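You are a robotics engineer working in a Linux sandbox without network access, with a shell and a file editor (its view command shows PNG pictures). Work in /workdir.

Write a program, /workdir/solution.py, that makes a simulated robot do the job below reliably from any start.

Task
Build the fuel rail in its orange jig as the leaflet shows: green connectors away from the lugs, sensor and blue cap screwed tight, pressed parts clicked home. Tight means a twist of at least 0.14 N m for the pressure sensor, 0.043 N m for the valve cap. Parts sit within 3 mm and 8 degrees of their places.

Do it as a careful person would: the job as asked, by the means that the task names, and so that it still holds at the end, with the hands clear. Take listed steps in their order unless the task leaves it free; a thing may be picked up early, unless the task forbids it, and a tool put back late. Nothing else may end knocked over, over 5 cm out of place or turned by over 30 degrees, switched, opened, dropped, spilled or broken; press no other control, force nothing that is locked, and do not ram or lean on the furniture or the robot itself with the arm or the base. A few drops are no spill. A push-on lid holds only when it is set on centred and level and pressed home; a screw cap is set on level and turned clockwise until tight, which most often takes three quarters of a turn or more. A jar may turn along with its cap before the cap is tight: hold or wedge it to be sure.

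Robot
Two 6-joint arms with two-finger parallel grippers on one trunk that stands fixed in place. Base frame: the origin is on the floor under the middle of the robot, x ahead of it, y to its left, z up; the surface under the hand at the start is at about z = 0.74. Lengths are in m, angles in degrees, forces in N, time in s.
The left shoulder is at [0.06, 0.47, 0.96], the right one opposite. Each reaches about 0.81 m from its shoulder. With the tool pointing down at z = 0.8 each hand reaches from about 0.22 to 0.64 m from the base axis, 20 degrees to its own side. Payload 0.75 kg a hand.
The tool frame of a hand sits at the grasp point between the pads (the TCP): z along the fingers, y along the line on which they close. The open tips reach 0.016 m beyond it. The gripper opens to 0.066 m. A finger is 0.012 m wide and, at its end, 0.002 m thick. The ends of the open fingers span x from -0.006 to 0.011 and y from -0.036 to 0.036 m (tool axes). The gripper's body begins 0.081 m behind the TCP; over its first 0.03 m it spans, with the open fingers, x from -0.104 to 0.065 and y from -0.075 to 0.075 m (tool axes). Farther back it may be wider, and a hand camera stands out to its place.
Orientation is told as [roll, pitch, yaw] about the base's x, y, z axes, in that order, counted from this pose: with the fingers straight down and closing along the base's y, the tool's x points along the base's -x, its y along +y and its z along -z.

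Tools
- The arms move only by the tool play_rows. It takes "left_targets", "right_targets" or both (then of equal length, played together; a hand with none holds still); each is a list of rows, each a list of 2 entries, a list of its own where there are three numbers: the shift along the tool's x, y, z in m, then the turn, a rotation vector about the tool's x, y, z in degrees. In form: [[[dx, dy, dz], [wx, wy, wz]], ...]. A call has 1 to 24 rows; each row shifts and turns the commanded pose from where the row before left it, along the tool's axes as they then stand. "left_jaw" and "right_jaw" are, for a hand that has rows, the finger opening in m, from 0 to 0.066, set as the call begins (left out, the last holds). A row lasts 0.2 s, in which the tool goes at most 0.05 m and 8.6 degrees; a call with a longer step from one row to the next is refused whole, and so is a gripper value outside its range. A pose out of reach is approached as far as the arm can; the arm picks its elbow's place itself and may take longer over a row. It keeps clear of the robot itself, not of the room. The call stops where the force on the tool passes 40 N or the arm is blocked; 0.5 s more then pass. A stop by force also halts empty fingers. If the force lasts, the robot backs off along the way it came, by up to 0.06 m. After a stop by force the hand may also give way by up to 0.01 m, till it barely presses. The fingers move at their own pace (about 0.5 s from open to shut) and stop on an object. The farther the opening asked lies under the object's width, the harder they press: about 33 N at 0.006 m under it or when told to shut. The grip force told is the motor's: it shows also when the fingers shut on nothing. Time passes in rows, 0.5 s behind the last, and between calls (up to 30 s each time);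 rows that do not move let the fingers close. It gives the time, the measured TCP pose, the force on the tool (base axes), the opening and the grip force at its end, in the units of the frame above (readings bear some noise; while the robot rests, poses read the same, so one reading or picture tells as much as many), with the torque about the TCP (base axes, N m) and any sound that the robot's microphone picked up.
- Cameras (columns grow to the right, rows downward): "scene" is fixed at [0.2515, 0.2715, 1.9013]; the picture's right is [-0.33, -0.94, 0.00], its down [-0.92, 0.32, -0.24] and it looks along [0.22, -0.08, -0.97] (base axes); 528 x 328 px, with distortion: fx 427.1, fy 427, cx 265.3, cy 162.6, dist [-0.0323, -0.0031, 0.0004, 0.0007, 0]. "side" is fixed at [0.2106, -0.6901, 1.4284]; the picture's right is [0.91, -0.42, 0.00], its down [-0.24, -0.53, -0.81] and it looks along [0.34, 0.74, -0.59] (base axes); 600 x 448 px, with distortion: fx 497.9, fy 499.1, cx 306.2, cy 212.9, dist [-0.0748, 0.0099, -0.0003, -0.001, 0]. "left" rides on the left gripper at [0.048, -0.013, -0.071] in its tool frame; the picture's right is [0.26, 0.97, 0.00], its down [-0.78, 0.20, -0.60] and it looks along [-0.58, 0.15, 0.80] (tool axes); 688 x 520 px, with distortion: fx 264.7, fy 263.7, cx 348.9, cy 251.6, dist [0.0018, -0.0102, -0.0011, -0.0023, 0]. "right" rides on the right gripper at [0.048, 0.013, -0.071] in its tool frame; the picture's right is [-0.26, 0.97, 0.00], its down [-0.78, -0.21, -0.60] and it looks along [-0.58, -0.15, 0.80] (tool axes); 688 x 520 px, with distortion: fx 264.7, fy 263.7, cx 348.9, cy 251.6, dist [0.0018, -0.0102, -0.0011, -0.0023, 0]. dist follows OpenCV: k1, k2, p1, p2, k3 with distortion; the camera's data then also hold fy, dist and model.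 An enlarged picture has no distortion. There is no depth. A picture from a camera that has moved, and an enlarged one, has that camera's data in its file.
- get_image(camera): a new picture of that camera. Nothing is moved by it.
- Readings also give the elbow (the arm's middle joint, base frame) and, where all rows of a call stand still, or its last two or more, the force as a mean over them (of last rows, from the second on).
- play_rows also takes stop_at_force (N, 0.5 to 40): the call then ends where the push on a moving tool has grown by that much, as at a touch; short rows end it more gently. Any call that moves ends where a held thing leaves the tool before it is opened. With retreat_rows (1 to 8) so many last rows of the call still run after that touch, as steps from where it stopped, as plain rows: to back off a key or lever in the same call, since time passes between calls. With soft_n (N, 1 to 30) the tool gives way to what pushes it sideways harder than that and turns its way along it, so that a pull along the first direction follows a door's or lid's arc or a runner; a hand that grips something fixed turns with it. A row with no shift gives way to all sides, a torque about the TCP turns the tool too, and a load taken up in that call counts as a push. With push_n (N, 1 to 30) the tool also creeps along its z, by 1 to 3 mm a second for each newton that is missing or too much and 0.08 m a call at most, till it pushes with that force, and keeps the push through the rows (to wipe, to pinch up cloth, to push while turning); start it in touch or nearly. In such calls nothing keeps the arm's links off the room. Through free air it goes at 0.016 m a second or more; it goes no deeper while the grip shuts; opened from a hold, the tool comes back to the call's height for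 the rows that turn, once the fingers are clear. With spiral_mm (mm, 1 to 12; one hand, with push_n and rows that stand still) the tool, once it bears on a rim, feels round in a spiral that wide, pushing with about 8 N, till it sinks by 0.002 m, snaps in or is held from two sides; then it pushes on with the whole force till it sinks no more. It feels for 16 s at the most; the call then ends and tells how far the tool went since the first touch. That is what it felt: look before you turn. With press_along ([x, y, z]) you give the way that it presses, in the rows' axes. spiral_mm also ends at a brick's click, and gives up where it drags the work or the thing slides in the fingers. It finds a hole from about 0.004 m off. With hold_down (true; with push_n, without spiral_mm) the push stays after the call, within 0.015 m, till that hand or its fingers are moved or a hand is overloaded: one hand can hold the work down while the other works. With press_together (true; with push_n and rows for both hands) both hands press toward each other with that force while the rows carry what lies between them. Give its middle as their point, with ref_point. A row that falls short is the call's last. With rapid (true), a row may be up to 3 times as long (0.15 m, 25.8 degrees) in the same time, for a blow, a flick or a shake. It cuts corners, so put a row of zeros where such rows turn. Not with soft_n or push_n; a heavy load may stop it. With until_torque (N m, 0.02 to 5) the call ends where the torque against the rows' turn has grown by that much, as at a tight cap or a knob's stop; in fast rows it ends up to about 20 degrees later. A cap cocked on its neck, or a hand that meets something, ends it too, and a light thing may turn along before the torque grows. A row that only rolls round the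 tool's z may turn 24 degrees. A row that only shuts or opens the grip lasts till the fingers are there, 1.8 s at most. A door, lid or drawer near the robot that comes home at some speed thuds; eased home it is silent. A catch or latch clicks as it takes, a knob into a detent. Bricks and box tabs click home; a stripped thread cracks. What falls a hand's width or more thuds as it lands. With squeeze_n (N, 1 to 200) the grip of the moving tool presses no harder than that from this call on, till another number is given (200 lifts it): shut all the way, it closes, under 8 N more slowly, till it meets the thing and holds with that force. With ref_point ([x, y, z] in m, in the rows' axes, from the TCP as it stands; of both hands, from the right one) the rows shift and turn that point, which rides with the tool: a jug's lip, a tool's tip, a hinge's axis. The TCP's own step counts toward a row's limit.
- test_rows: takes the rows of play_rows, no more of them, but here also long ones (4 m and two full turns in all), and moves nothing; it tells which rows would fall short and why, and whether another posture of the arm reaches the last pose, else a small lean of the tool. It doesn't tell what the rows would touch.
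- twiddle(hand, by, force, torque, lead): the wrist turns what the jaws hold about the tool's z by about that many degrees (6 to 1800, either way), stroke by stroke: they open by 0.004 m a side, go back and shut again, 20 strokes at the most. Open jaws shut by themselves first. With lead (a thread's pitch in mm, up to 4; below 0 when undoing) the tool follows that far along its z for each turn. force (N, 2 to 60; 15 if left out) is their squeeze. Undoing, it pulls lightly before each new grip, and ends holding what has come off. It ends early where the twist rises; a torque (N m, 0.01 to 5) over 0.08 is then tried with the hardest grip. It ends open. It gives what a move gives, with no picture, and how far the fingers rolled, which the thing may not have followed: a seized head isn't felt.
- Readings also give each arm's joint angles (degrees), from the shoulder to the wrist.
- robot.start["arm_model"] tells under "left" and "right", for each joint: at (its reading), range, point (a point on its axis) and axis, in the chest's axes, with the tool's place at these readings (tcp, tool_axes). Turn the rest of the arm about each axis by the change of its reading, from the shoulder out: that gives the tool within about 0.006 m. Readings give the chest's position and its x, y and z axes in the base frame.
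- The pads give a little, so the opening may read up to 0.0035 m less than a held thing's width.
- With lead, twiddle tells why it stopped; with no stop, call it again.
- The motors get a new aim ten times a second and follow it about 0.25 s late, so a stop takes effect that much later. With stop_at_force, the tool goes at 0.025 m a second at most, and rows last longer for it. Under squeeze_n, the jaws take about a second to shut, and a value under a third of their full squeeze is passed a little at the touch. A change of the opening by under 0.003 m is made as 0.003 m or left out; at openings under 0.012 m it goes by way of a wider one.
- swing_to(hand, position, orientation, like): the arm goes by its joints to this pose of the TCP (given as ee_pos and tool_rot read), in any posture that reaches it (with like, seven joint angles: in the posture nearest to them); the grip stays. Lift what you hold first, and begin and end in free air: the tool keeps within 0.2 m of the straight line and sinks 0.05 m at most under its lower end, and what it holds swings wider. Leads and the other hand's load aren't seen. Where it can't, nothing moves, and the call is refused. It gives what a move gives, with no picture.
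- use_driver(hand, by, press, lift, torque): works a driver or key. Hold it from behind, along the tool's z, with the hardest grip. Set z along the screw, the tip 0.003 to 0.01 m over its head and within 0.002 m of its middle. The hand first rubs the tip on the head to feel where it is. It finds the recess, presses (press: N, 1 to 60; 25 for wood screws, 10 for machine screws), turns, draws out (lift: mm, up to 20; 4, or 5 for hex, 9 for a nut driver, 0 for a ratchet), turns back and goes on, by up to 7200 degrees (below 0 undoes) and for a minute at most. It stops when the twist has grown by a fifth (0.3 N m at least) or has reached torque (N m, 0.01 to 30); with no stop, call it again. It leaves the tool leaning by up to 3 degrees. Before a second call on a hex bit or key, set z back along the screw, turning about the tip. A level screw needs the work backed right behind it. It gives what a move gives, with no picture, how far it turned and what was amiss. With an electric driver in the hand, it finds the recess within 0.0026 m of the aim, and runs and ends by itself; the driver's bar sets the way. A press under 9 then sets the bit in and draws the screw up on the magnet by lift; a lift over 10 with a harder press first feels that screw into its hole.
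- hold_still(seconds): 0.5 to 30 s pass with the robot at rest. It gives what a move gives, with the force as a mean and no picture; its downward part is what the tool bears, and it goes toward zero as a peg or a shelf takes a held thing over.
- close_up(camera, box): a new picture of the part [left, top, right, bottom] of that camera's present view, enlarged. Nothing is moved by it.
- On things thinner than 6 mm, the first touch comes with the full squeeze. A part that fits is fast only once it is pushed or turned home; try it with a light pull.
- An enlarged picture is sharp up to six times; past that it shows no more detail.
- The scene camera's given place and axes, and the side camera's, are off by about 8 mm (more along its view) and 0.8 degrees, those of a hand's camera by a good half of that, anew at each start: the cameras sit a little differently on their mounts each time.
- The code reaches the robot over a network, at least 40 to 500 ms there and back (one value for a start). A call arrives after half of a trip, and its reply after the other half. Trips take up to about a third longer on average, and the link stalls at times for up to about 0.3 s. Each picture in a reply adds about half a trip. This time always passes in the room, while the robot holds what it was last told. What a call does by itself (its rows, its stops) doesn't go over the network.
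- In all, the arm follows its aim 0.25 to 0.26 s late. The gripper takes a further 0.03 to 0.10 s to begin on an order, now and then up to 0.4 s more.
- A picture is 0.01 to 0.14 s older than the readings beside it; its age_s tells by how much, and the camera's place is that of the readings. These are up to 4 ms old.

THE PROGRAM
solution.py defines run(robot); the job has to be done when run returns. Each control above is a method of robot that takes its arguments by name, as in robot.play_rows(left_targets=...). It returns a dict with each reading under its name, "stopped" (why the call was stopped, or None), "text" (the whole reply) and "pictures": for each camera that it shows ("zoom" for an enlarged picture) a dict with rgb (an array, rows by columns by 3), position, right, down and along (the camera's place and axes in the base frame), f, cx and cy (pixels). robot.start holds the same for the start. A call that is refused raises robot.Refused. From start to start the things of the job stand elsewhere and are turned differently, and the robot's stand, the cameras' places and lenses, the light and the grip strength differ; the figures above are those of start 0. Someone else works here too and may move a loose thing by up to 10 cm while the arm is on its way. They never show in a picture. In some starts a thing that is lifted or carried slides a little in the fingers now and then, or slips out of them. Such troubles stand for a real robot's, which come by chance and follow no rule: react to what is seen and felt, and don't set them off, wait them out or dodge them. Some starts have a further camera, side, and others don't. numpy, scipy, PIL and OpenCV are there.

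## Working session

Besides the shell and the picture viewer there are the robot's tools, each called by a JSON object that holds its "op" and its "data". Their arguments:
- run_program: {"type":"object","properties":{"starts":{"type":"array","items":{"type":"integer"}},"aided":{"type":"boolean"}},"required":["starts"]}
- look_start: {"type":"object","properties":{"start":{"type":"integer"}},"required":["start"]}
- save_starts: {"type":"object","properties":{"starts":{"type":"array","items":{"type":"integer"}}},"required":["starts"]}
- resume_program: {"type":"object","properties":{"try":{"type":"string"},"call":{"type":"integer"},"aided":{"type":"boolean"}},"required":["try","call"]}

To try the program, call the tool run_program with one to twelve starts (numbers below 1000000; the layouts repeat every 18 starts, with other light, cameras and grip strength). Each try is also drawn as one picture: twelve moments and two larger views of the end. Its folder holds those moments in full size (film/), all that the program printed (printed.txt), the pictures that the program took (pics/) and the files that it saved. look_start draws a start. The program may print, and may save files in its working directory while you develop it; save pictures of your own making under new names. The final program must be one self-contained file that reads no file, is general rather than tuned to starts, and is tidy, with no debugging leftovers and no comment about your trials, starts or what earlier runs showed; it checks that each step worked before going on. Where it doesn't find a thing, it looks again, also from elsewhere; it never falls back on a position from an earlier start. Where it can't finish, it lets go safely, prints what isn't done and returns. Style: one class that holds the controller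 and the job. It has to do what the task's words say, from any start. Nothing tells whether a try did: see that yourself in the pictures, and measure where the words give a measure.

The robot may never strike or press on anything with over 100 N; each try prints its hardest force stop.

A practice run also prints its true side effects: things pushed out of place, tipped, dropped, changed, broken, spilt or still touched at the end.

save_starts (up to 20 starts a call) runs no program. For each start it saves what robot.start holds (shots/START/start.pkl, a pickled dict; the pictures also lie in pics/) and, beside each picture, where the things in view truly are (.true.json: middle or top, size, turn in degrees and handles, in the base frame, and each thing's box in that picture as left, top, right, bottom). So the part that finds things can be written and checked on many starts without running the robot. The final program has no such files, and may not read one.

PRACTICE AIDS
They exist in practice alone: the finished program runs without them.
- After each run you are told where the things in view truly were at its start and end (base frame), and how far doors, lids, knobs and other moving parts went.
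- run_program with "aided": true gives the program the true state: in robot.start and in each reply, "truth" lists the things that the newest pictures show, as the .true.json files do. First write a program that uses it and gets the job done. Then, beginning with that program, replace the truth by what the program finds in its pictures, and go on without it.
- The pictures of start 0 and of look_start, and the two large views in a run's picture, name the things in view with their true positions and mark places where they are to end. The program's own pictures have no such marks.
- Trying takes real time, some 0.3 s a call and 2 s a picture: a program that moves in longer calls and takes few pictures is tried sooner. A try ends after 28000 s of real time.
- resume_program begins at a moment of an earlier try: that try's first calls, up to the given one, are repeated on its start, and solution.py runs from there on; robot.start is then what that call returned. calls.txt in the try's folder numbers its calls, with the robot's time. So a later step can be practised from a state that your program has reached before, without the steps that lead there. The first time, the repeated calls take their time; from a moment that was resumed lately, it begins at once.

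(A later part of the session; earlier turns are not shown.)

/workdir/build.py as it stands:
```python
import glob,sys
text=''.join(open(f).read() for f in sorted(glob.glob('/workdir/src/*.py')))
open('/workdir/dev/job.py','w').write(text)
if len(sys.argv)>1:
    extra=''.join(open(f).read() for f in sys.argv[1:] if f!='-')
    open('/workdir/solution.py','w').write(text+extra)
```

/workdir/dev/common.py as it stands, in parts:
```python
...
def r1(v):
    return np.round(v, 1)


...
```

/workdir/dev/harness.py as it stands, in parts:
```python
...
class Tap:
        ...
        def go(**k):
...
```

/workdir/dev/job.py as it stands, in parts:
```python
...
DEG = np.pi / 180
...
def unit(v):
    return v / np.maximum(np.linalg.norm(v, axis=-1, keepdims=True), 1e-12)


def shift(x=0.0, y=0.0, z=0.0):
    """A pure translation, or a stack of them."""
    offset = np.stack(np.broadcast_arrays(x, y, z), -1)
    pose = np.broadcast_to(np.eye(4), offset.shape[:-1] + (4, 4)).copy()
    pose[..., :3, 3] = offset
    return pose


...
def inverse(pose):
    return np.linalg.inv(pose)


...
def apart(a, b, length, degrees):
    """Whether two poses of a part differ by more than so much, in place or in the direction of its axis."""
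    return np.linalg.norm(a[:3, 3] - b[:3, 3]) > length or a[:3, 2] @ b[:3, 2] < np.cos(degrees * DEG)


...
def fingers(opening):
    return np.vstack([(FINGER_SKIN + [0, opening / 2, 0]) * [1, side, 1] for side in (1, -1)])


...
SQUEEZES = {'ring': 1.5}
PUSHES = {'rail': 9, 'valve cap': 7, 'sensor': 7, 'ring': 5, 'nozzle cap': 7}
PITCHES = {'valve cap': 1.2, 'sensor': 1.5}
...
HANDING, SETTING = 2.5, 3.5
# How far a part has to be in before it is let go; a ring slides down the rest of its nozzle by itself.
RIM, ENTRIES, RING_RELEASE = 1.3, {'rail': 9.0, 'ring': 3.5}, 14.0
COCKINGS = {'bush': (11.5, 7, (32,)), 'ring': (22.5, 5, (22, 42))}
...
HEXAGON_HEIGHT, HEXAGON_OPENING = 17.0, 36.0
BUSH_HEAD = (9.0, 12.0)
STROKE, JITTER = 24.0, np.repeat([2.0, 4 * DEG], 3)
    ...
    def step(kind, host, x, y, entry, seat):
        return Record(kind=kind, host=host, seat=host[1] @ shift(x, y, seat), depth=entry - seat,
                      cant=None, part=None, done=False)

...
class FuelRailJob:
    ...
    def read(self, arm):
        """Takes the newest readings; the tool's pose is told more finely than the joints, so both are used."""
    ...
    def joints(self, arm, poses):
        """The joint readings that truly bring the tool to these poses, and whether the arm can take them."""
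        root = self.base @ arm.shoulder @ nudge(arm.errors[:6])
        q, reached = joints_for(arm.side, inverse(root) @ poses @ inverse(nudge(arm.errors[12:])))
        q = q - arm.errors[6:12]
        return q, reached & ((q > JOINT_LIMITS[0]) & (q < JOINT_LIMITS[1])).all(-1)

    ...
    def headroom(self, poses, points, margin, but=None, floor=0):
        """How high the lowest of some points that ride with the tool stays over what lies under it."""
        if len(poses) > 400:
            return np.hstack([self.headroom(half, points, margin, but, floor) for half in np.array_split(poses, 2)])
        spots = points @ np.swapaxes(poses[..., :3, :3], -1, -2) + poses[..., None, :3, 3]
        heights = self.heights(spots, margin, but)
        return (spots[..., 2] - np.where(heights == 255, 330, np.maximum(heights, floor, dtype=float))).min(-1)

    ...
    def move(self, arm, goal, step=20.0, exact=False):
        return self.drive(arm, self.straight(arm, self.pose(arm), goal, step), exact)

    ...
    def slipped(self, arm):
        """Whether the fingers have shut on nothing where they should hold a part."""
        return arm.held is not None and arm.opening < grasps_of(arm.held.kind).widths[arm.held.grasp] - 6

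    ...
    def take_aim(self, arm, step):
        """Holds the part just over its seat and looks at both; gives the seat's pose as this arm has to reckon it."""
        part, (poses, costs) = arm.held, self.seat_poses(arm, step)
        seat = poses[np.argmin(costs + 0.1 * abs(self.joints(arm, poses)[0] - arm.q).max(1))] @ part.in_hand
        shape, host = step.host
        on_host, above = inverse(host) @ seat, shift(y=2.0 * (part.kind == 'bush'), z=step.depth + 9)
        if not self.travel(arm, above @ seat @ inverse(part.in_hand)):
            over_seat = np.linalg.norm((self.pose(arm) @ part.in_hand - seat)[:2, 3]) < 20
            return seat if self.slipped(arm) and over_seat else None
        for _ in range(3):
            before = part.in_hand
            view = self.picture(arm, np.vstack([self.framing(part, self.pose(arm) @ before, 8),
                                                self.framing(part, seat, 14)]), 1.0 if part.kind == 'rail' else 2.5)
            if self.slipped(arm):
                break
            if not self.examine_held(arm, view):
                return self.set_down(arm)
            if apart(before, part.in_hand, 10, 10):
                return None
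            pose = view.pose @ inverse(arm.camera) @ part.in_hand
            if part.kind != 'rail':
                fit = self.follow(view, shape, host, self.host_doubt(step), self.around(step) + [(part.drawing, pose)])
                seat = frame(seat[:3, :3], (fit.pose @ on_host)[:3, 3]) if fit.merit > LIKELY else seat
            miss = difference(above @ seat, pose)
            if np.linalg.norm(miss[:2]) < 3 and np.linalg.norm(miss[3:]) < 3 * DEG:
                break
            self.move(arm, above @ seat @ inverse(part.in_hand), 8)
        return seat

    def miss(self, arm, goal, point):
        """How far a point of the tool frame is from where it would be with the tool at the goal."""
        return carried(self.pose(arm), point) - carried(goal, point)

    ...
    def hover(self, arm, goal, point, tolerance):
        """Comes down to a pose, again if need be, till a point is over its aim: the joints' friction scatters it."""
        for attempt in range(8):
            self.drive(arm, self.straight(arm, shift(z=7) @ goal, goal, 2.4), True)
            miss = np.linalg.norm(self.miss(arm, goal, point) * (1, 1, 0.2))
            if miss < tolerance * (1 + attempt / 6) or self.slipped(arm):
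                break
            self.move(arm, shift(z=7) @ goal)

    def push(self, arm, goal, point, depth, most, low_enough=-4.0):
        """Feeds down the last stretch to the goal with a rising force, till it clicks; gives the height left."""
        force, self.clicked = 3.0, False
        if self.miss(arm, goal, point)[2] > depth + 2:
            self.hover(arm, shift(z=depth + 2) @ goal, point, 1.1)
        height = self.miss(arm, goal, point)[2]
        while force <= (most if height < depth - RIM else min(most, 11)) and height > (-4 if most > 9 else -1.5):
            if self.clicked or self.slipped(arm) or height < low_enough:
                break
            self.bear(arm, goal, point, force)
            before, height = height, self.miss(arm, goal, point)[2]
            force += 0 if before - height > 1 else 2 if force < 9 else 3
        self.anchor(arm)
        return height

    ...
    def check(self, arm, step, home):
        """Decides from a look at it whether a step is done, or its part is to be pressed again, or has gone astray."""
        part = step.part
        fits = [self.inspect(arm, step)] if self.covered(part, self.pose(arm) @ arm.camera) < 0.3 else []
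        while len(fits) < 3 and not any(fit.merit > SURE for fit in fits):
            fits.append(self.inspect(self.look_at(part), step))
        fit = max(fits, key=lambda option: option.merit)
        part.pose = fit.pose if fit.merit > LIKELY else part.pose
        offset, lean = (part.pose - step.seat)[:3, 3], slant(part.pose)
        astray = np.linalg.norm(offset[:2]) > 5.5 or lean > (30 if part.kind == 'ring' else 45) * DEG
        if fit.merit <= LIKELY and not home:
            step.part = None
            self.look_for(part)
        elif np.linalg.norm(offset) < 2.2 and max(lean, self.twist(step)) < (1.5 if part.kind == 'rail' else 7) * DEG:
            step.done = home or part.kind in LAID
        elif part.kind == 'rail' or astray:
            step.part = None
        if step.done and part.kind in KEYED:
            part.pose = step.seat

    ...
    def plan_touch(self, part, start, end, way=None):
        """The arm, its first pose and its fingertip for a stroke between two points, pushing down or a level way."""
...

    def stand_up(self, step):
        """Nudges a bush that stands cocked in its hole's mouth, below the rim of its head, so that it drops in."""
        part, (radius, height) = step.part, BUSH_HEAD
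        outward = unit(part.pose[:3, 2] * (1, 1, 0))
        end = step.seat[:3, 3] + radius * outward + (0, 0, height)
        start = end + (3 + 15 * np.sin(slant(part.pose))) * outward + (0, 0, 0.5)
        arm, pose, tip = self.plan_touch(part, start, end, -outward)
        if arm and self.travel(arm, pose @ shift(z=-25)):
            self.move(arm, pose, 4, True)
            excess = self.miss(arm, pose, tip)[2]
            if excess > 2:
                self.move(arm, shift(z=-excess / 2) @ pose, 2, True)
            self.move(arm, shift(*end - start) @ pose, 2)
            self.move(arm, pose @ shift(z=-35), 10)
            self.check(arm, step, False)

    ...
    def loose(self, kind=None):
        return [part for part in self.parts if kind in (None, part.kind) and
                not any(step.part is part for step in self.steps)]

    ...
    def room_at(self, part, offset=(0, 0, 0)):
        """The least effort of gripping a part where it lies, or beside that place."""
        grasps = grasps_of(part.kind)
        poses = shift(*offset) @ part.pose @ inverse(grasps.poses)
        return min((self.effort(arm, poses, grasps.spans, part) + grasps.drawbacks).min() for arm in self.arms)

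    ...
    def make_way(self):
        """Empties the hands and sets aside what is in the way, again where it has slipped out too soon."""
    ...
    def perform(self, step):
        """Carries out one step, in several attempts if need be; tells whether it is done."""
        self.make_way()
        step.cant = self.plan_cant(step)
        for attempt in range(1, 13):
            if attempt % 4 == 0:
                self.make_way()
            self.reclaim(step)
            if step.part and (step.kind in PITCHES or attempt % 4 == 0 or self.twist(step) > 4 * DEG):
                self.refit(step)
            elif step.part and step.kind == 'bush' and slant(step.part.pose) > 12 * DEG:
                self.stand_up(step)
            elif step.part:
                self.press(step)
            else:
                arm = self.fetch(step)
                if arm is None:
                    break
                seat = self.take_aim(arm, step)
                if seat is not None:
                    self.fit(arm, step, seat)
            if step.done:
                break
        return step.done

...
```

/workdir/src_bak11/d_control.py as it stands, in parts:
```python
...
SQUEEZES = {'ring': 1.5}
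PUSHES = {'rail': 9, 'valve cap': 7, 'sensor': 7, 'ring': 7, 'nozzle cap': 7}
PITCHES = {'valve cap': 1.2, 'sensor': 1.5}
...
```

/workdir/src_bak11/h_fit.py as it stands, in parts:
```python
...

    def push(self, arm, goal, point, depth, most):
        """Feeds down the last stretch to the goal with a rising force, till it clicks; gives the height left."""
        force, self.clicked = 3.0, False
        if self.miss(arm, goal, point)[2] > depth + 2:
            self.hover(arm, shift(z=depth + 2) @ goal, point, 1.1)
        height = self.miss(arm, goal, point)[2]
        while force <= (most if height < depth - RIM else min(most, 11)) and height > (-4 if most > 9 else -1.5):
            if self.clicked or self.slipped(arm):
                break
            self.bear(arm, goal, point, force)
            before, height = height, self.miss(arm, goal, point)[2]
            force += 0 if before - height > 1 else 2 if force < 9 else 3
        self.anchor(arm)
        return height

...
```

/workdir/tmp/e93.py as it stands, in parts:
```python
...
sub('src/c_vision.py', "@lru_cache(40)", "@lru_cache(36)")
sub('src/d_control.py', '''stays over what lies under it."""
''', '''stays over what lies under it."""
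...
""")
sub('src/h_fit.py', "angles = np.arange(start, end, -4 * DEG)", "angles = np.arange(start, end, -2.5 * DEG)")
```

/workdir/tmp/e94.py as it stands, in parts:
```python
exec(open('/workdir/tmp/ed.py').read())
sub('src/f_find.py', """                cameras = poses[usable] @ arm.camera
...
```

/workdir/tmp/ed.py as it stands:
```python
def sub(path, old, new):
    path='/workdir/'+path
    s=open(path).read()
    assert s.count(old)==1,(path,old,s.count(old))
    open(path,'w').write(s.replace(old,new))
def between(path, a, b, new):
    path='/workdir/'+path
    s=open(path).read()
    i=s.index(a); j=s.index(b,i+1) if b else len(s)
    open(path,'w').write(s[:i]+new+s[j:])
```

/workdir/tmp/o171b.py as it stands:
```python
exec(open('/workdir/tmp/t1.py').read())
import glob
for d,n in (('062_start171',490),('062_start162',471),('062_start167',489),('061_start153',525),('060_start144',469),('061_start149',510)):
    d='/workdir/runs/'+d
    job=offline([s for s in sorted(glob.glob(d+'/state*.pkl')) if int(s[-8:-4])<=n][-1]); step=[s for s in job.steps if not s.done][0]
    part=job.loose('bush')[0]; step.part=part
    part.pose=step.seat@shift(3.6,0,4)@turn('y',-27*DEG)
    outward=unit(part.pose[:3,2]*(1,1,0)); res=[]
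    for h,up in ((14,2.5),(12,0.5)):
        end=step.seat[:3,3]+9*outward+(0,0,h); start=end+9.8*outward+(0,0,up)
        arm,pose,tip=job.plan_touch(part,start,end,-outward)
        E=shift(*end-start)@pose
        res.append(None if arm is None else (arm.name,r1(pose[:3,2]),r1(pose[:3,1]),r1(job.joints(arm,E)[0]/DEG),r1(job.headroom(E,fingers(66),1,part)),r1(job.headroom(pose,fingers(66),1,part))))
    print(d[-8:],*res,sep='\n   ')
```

```bash
cd /workdir; sed 's/ t=[0-9]* cpu=[0-9]*//' runs/063_start173/log.txt | awk '/#7[5-9][0-9] |#8[0-9][0-9] |#9[0-4][0-9] /' | grep -vE "views|survey|look_at|follow injector" | cut -c1-175 | head -75
```

```text
#751   push left at [ 0.3  0.2 26.4] 3:21.9 3:22.0 5:21.0 no click [-0.4 -0.4 22.3] open 18.6 q [51. 53. 40. -3. 76.  2.]
#754   follow ring f0754_89.jpg merit 0.72 [0.3 0.1 0.5] [ 2.7 -4.6 -0.1]
#756   follow ring f0756_91.jpg merit 0.72 [ 0.   0.1 -0.1] [ 0.1 -0.2  0. ]
#758   follow ring f0758_93.jpg merit 0.71 [-0.  -0.   0.1] [-0.2 -0.  -0. ]
#788   push left at [-10.2  -8.5  26.8] 3:20.8 3:18.3 3:14.2 3:9.1 no click [-6.9 -5.8 13.5] open 18.6 q [ 51.  58.  32.  -2.  85. -14.]
   #789 play_rows: heard: thud
#791   follow ring f0791_96.jpg merit 0.08 [-0.2 -0.5 -1.4] [0.  0.  0.1]
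#791   follow ring f0791_97.jpg merit 0.10 [-0.1 -0.  -0.3] [  -3.4   -0.5 -133.8]
#791   inspect 0.08 [-0.1 -0.5  7.7] lean 0.0 spin -59.9
#793   follow ring f0793_99.jpg merit 0.23 [ -2.7   1.7 -15.9] [ 0.1 -0.5 61.3]
#793   follow ring f0793_100.jpg merit 0.22 [ -3.    1.6 -22.6] [  3.1 -30.   -5.3]
#793   inspect 0.23 [-2.7  1.7 -6.8] lean 0.4 spin 1.3
#795   follow ring f0795_102.jpg merit 0.11 [ -3.4   2.3 -13.3] [-0.3 -0.6 -2.7]
#795   follow ring f0795_103.jpg merit 0.18 [-0.8 -4.7  1.5] [  1.4 -23.6  -0.4]
#795   inspect 0.18 [-0.6 -4.5 19. ] lean 2.2 spin -0.0
#795 LOST ring
#812   follow ring f0812_105.jpg merit 0.06 [ 1.2 -1.6 -1.5] [ 0.1 -0.  -0.2]
#812   follow ring f0812_106.jpg merit 0.10 [-0.1 -2.4 -2.8] [-9.3  9.3 89.6]
#812   inspect 0.06 [ 1.2 -1.6 -1.5] lean 0.1 spin -0.2
#859 take ring [-331.4  228.2   -0.1] tilt 0
#862   follow ring f0862_107.jpg merit 0.81 [-1.3 -0.2  0. ] [ 0.1 -0.  -0. ]
#865   close_on left w 21.0 end 0 lean 20 open 19.8 [1.1 0.7] q [  8.  56.  59.   3.  44. -14.]
#868   follow ring f0868_108.jpg merit 0.69 [ 0.7  0.7 -0. ] [ 0.  -0.6  0.1]
#883   push left at [ 0.6  0.5 27.3] 3:22.6 3:21.4 3:21.0 5:15.4 5:14.1 5:10.6 no click [-0.7 -0.6 10.5] open 19.8 q [ 49.  44.  60.   3.  56. -17.]
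#886   follow ring f0886_111.jpg merit 0.35 [0.3 0.6 4.3] [-0.7  0.2  3.4]
#886   follow ring f0886_112.jpg merit 0.63 [-0.5 -0.  -1.1] [  -5.    -3.4 -175.3]
#886   inspect 0.63 [ 1.3 -0.1 16.7] lean 19.2 spin -172.6
#886 REFIT ring
#886 take ring [ 47.8  -0.1 118.7] tilt 19
#888   follow ring f0888_113.jpg merit 0.83 [-1.1 -0.9  0.7] [11.1 -2.8  4.7]
#891   close_on left w 21.0 end 0 lean 10 open 20.5 [ 1.4 -0.5] q [ 52.  38.  73. -10.  41.  77.]
#894   push left at [ 0.   0.  17.6] 3:21.9 5:22.0 no click [-6.9 -9.4 25. ] open 20.1 q [ 54.  57.  32. -11.  86.  70.]
#897   follow ring f0897_114.jpg merit 0.76 [-0.1  0.2  0.7] [ 1.8 -4.3 -0.1]
#899   follow ring f0899_116.jpg merit 0.77 [ 0.  0. -0.] [-0.3 -0.7  0. ]
#901   follow ring f0901_118.jpg merit 0.78 [-0. -0.  0.] [-0.2 -0.2  0. ]
#931   push left at [-9.7 -7.7 28.3] 3:22.5 3:18.2 3:16.1 3:13.6 no click [-6.5 -6.  14.1] open 19.4 q [52. 57. 32. -4. 84.  2.]
#934   follow ring f0934_121.jpg merit 0.10 [ 0.4 -0.4  0.1] [-0.  0. -0.]
#934   follow ring f0934_122.jpg merit 0.10 [ -0.  -5. -14.] [ 21.4 -32.1  -5.1]
#934   inspect 0.10 [ 0.4 -0.4 13.7] lean 0.0 spin 120.0
#936   follow ring f0936_124.jpg merit 0.04 [0.  0.  0.1] [0. 0. 0.]
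#936   follow ring f0936_125.jpg merit 0.08 [  4.7 -18.8 -12.5] [-28.6  22.8  88.2]
#936   inspect 0.04 [ 0.   0.  13.7] lean 0.0 spin 120.0
#938   follow ring f0938_127.jpg merit 0.11 [ -2.8   2.  -19.9] [   0.4   -0.  -122.3]
#938   follow ring f0938_128.jpg merit 0.14 [ -3.3   1.8 -22.1] [  0.8 -25.4   0.6]
#938   inspect 0.11 [-2.7  1.9 -6.3] lean 0.6 spin -2.3
#938 LOST ring
```

```bash
cd /workdir; cp -r src src_bak13; python3 - <<'E'
exec(open('/workdir/tmp/ed.py').read())
sub('src/d_control.py',"'ring': 5, 'nozzle cap': 7}","'ring': 7, 'nozzle cap': 7}")
sub('src/d_control.py','''# How far a part has to be in before it is let go; a ring slides down the rest of its nozzle by itself.
RIM, ENTRIES, RING_RELEASE = 1.3, {'rail': 9.0, 'ring': 3.5}, 14.0''','''# How far a part has to be in before it is let go.
RIM, ENTRIES = 1.3, {'rail': 9.0, 'ring': 3.5}''')
sub('src/d_control.py','BUSH_HEAD = (9.0, 12.0)','''# The fingertip's stroke that rights a cocked bush: from and to how far out and how high over the seat.
RIGHTING = ((14.0, 11.5), (8.3, 25.0))''')
sub('src/h_fit.py','''            if apart(before, part.in_hand, 10, 10):
                return None
            pose = view''','''            if apart(before, part.in_hand, 10, 10) or not self.joints(arm, seat @ inverse(part.in_hand))[1]:
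                return None
            pose = view''')
sub('src/h_fit.py','''        """Comes down to a pose, again if need be, till a point is over its aim: the joints' friction scatters it."""''','''        """Comes down to a pose, again where the joints' friction scatters it; tells whether a point is over its aim."""''')
sub('src/h_fit.py','''                break
            self.move(arm, shift(z=7) @ goal)

    def push(self, arm, goal, point, depth, most, low_enough=-4.0):''','''                break
            self.move(arm, shift(z=7) @ goal)
        return miss < 4

    def push(self, arm, goal, point, depth, most):''')
sub('src/h_fit.py','''        if self.miss(arm, goal, point)[2] > depth + 2:
            self.hover(arm, shift(z=depth + 2) @ goal, point, 1.1)
''','''        if self.miss(arm, goal, point)[2] > depth + 2 and not self.hover(arm, shift(z=depth + 2) @ goal, point, 1.1):
            return np.inf
''')
sub('src/h_fit.py','if self.clicked or self.slipped(arm) or height < low_enough:','if self.clicked or self.slipped(arm):')
sub('src/h_fit.py','''depth, most,
                           RING_RELEASE if part.kind == 'ring' else -4)''','''depth, most)''')
sub('src/h_fit.py','''        astray = np.linalg.norm(offset[:2]) > 5.5 or lean > (30 if part.kind == 'ring' else 45) * DEG
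''','''        limit = 30 if part.kind == 'ring' and self.room_at(part) < np.inf else 45
        astray = np.linalg.norm(offset[:2]) > 5.5 or lean > limit * DEG
''')
between('src/h_fit.py','    def stand_up(','        arm, pose, tip = self.plan_touch(part, start, end, -outward)','''    def stand_up(self, step):
        """Strokes up the low side of a bush that is cocked in its hole, so that it drops in; a level push jams it."""
        part, outward = step.part, unit(step.part.pose[:3, 2] * (1, 1, 0))
        start, end = [step.seat[:3, 3] + radius * outward + (0, 0, height) for radius, height in RIGHTING]
''')
sub('src/h_fit.py','''            self.move(arm, pose @ shift(z=-35), 10)
            self.check''','''            self.move(arm, self.pose(arm) @ shift(z=-35), 10)
            self.check''')
sub('src/h_fit.py','''            if attempt % 4 == 0:
                self.make_way()''','''            if attempt % 4 == 0 or attempt > 1 and any(map(self.in_the_way, self.loose(step.kind))):
                self.make_way()''')
E
grep -n "def push\|def hover\|super().push" -A2 dev/common.py tmp/sim.py | head -20; python3 build.py > /dev/null; awk 'length>120' dev/job.py; python3 - <<'E'
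import re
s=open('/workdir/tmp/o171b.py').read()
s=s[:s.index("    for h,up in")]+'''    start,end=[step.seat[:3,3]+r*outward+(0,0,h) for r,h in RIGHTING]
    arm,pose,tip=job.plan_touch(part,start,end,-outward)
    E=shift(*end-start)@pose
    print(d[-8:],arm.name,r1(pose[:3,2]),r1(pose[:3,1]),r1(job.joints(arm,pose)[0]/DEG),r1(job.joints(arm,E)[0]/DEG),r1(job.headroom(E,fingers(66),1,part)),r1(job.headroom(pose,fingers(66),1,part)))
'''
s=s.replace("('061_start149',510)","('061_start149',510),('063_start185',506),('063_start203',524),('063_start180',489)")
open('/workdir/tmp/o171c.py','w').write(s)
E
python3 tmp/o171c.py
```

```text
dev/common.py:123:    def push(self, arm, goal, point, depth, most, *rest):
dev/common.py-124-        self.trail = []
dev/common.py:125:        h = super().push(arm, goal, point, depth, most, *rest)
dev/common.py-126-        self.say('  push', arm.name, ' '.join(self.trail), 'CLICK' if self.clicked else 'no click', r1(self.miss(arm, goal, point)), 'open %.1f' % arm.opening, 'q', (arm.q / DEG).round())
dev/common.py-127-        return h
--
tmp/sim.py:53:    def push(self,arm,goal,point,depth,most,*rest):
tmp/sim.py-54-        self.move(arm,goal,5,True); self.clicked=most>9; self.log('push',arm.name,(arm.q/DEG).round(),'load %.2f'%shoulder_load(arm.q,4.0)); self.lanes+=['seat %s %s %.2f'%(arm.name[0],(arm.q/DEG).round().astype(int).tolist(),shoulder_load(arm.q,4.0))]*(len(self.lanes)<9 and arm.held is not None and arm.held.kind=='rail'); return 0.0
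tmp/sim.py-55-    def bear(self,*a): pass
start171 left [ 0.4  0.3 -0.9] [-0.9  0.1 -0.4] [45.3 56.7 51.3  4.4 43.  34.5] [45.7 56.7 48.6  3.8 45.6 35.5] 15.7 2.5
start162 left [ 0.4  0.3 -0.9] [-0.9  0.1 -0.4] [44.2 57.8 48.4  7.6 46.8 31.6] [44.6 58.  45.5  6.9 49.4 32.8] 15.8 2.7
start167 left [ 0.4  0.4 -0.9] [-0.9  0.  -0.4] [45.9 55.5 53.9 -1.1 40.  45.6] [46.3 55.4 51.4 -1.4 42.6 46.2] 15.4 1.3
start153 left [ 0.4  0.3 -0.9] [-0.9  0.1 -0.3] [46.1 56.4 52.   0.6 41.9 37.4] [46.6 56.4 49.3  0.2 44.6 38.2] 15.5 2.5
start144 left [ 0.4  0.3 -0.9] [-0.9 -0.1 -0.4] [44.7 58.6 46.7  3.5 47.2 45.9] [45.1 58.8 43.7  3.1 50.  46.8] 15.9 2.9
start149 left [ 0.4  0.3 -0.9] [-0.9  0.1 -0.4] [45.  57.  50.4  3.5 44.4 37.9] [45.4 57.1 47.6  3.  47.1 38.7] 15.6 2.5
start185 left [ 0.4  0.3 -0.9] [-0.9  0.1 -0.4] [44.  57.1 50.   7.6 45.2 35.8] [44.4 57.2 47.2  6.9 47.8 36.8] 15.7 2.3
start203 left [ 0.3  0.3 -0.9] [-0.9  0.1 -0.3] [46.6 57.2 50.1 -3.1 44.6 41.6] [47.  57.3 47.3 -3.3 47.3 42. ] 15.5 3.0
start180 left [ 0.3  0.3 -0.9] [-0.9  0.1 -0.3] [46.7 57.4 49.7 -2.8 45.  39. ] [47.1 57.5 46.9 -3.  47.7 39.4] 15.5 1.8
```

```bash
cd /workdir && python3 build.py && (python3 tmp/sim.py 3 > tmp/s3.txt 2>&1 &); cd /workdir; python3 tmp/sim.py 10 | tail -3; sleep 5; tail -3 tmp/s3.txt; python3 build.py - && python3 -m py_compile solution.py && wc solution.py
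```

```text
10 OK 137s grips 40 rail 2 asides 3 [] ['r [56, 57, 56, 8, 29, -12](10.82)->[38, 57, 60, 18, 105, -161] load 9.05 roll 6 max 6 n37', 'r [38, 57, 60, 18, 105, -161](9.05)->[37, 28, 88, 19, 100, -152] load 7.17 roll 0 max 6 n13', 'seat r [31, 45, 70, 0, 66, -44] 9.26'] 
3 OK 111s grips 36 rail 1 asides 1 ['limit travel [ 26.  55.  32.  46. 126.  76.]'] ['r [56, 55, 56, 8, 42, -11](10.58)->[54, 55, 58, -2, 108, 161] load 9.06 roll 12 max 12 n44', 'r [54, 55, 58, -2, 108, 161](9.06)->[53, 28, 95, -17, 82, 148] load 7.12 roll 0 max 12 n13', 'seat r [36, 30, 106, 20, 17, -24] 7.91'] 
  2372  16342 131335 solution.py
```

```bash
cd /workdir && cp -r src src_bak14 && grep -n -i -E "open\(|pickle|imwrite|\.save|debug|trial|start [0-9]|earlier run|truth|TODO|log\(" solution.py | head -20; grep -n "print(" solution.py; grep -n "^class \|^def " solution.py; head -60 solution.py
```

```text
569:    logs = cv2.log(cv2.transform(rgb, np.c_[np.diag(128 / np.array(grey)), np.full(3, 8)]))
570:    mix = np.float32([[1 / 3, 1 / 3, 1 / 3, -np.log(136)], [1, -1, 0, 0], [0.5, 0.5, -1, 0]])
697:    trials = rng.normal(size=(2000, 6))
699:        at = np.clip(pixels + np.tensordot(trials, slopes, 1) + 0.5, 0, last).astype(int)
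701:        best = trials[np.argsort(cost + 0.002 * (trials ** 2).sum(1))[:40]]
702:        trials = np.vstack([best, best[rng.integers(0, 20, 500)] +
704:    return pose @ nudge(root @ trials[0])
871:SPIN_TRIALS = {'sensor': (0, 15, -15, 30), 'injector': (0, 12, -12, 24, -24, 36, -36, 48, -48)}
1396:    def in_the_open(self, point):
1461:            if len(near) < 3 and min(near, default=1) > 0.3 and len(screened) < 100 and self.in_the_open(patch.spot):
1541:        spins = next((SPIN_TRIALS[kind] for kind in SPIN_TRIALS if shape is DRAWINGS[kind]), (0,))
2363:            print('The work is broken off:', trouble)
2368:        print('Not done: ' + ', '.join(missing) + '.' if missing else 'The fuel rail is built.')
23:def unit(v):
27:def shift(x=0.0, y=0.0, z=0.0):
35:def turn(axis, angle):
45:def frame(rotation, position):
51:def inverse(pose):
55:def nudge(step):
60:def difference(a, b):
66:def carried(pose, points):
70:def adjoint(pose):
76:def scatter(lengths, degrees):
81:def slant(pose):
86:def heading(pose):
91:def apart(a, b, length, degrees):
96:def hand_turns(rng, count, lean):
118:def links(side, q):
130:def joint_axes(side, frames):
134:def jacobian(side, frames, point):
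140:def weight_torques(side, q):
150:def shoulder_load(q, weight):
159:def joints_for(side, poses):
173:def strain(q):
186:def solid(corners, paint, step=3.0, foot=False):
206:def turned(profile, x=0.0, y=0.0, step=2.0, opaque=True):
234:def bulk(corners):
239:def block(x0, x1, y0, y1, z0, z1, chamfer=0.0):
248:def plate(x, y, half_x, half_y, radius, z0, z1):
253:def hexagon(x, y, flats, z0, z1, phase=0.0):
258:def drawing(*pieces):
273:def distance_from(hulls, points):
279:def hidden(shape, points, eye):
303:def outline(shape, eye):
334:def fixture_drawing():
353:def rail_drawing():
369:def injector_drawing():
378:def sensor_drawing():
385:def cap_drawing(radius, height, bore, paint):
428:def finger_corners(side, opening, sections=FINGER):
433:def fingertip_drawing(opening):
448:def skin(x0, x1, y0, y1, z0, z1, step):
455:def finger_skin():
468:def fingers(opening):
472:def hand_hulls(opening):
495:def ways_to_hold(kind):
507:def grasps_of(kind):
523:def levelled(kind, pose):
535:def project(view, points):
540:def rays(view, pixels):
546:def on_level(view, pixels, height):
552:def fill(image, pixels, value):
557:def in_sight(view, points):
565:def tones_of(photo):
574:def likeness(tones, paint, width=12 * DEG):
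584:def edges(view, shape, pose, blockers=()):
601:def trace(view, rows, pose):
614:def misses(view, rows, pixels, across, width):
637:def refine(views, shape, pose, doubt, widths=(3, 2, 1.5, 1, 1), blockers=(), expected=None):
662:def edge_lines(photo):
674:def edge_distances(photo):
680:def direction_bins(across):
684:def search(view, shape, pose, doubt, rng, blockers=()):
707:def plan_view(view, image, height, corner, size, cell):
715:def jig_guess(view):
733:def silhouette(view, things, lowest=-np.inf):
745:def square(size):
749:def disc(radius):
753:def pixel_sizes(view, pixels):
759:def patches(view, paint, things):
785:def resting_turns(kind):
792:def slide(view, shape, pose, reach):
812:def agreement(views, shape, pose, blockers):
827:def right_way_round(view, shape, pose):
840:def showing(view, shape, pose):
874:def leaflet():
891:class FuelRailJob:
2371:def run(robot):
"""Builds the fuel rail in its jig.

The hand cameras do all the seeing: drawings of the parts are fitted to the edges in their pictures.
The jig serves as the gauge that both arms are calibrated against, and as the frame of the work:
x runs along the rail to the inlet, y towards the lugs, z up from the table.
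Lengths are in mm, angles in radians unless named as degrees; a pose is a 4 x 4 matrix.
"""
from contextlib import contextmanager, suppress
from functools import cache, lru_cache
from itertools import product
from types import SimpleNamespace as Record

import cv2
import numpy as np
from scipy.spatial import ConvexHull
from scipy.spatial.transform import Rotation

DEG = np.pi / 180


# ---------------------------------------------------------------- poses

def unit(v):
    return v / np.maximum(np.linalg.norm(v, axis=-1, keepdims=True), 1e-12)


def shift(x=0.0, y=0.0, z=0.0):
    """A pure translation, or a stack of them."""
    offset = np.stack(np.broadcast_arrays(x, y, z), -1)
    pose = np.broadcast_to(np.eye(4), offset.shape[:-1] + (4, 4)).copy()
    pose[..., :3, 3] = offset
    return pose


def turn(axis, angle):
    """A rotation about axis 'x', 'y' or 'z', or a stack of them."""
    i, j = {'x': (1, 2), 'y': (2, 0), 'z': (0, 1)}[axis]
    pose = np.broadcast_to(np.eye(4), np.shape(angle) + (4, 4)).copy()
    pose[..., i, i] = pose[..., j, j] = np.cos(angle)
    pose[..., j, i] = np.sin(angle)
    pose[..., i, j] = -pose[..., j, i]
    return pose


def frame(rotation, position):
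    pose = np.eye(4)
    pose[:3, :3], pose[:3, 3] = rotation, position
    return pose


def inverse(pose):
    return np.linalg.inv(pose)


def nudge(step):
    """The pose that a shift and a rotation vector (six numbers) stand for."""
    return frame(Rotation.from_rotvec(step[3:]).as_matrix(), step[:3])


def difference(a, b):
```

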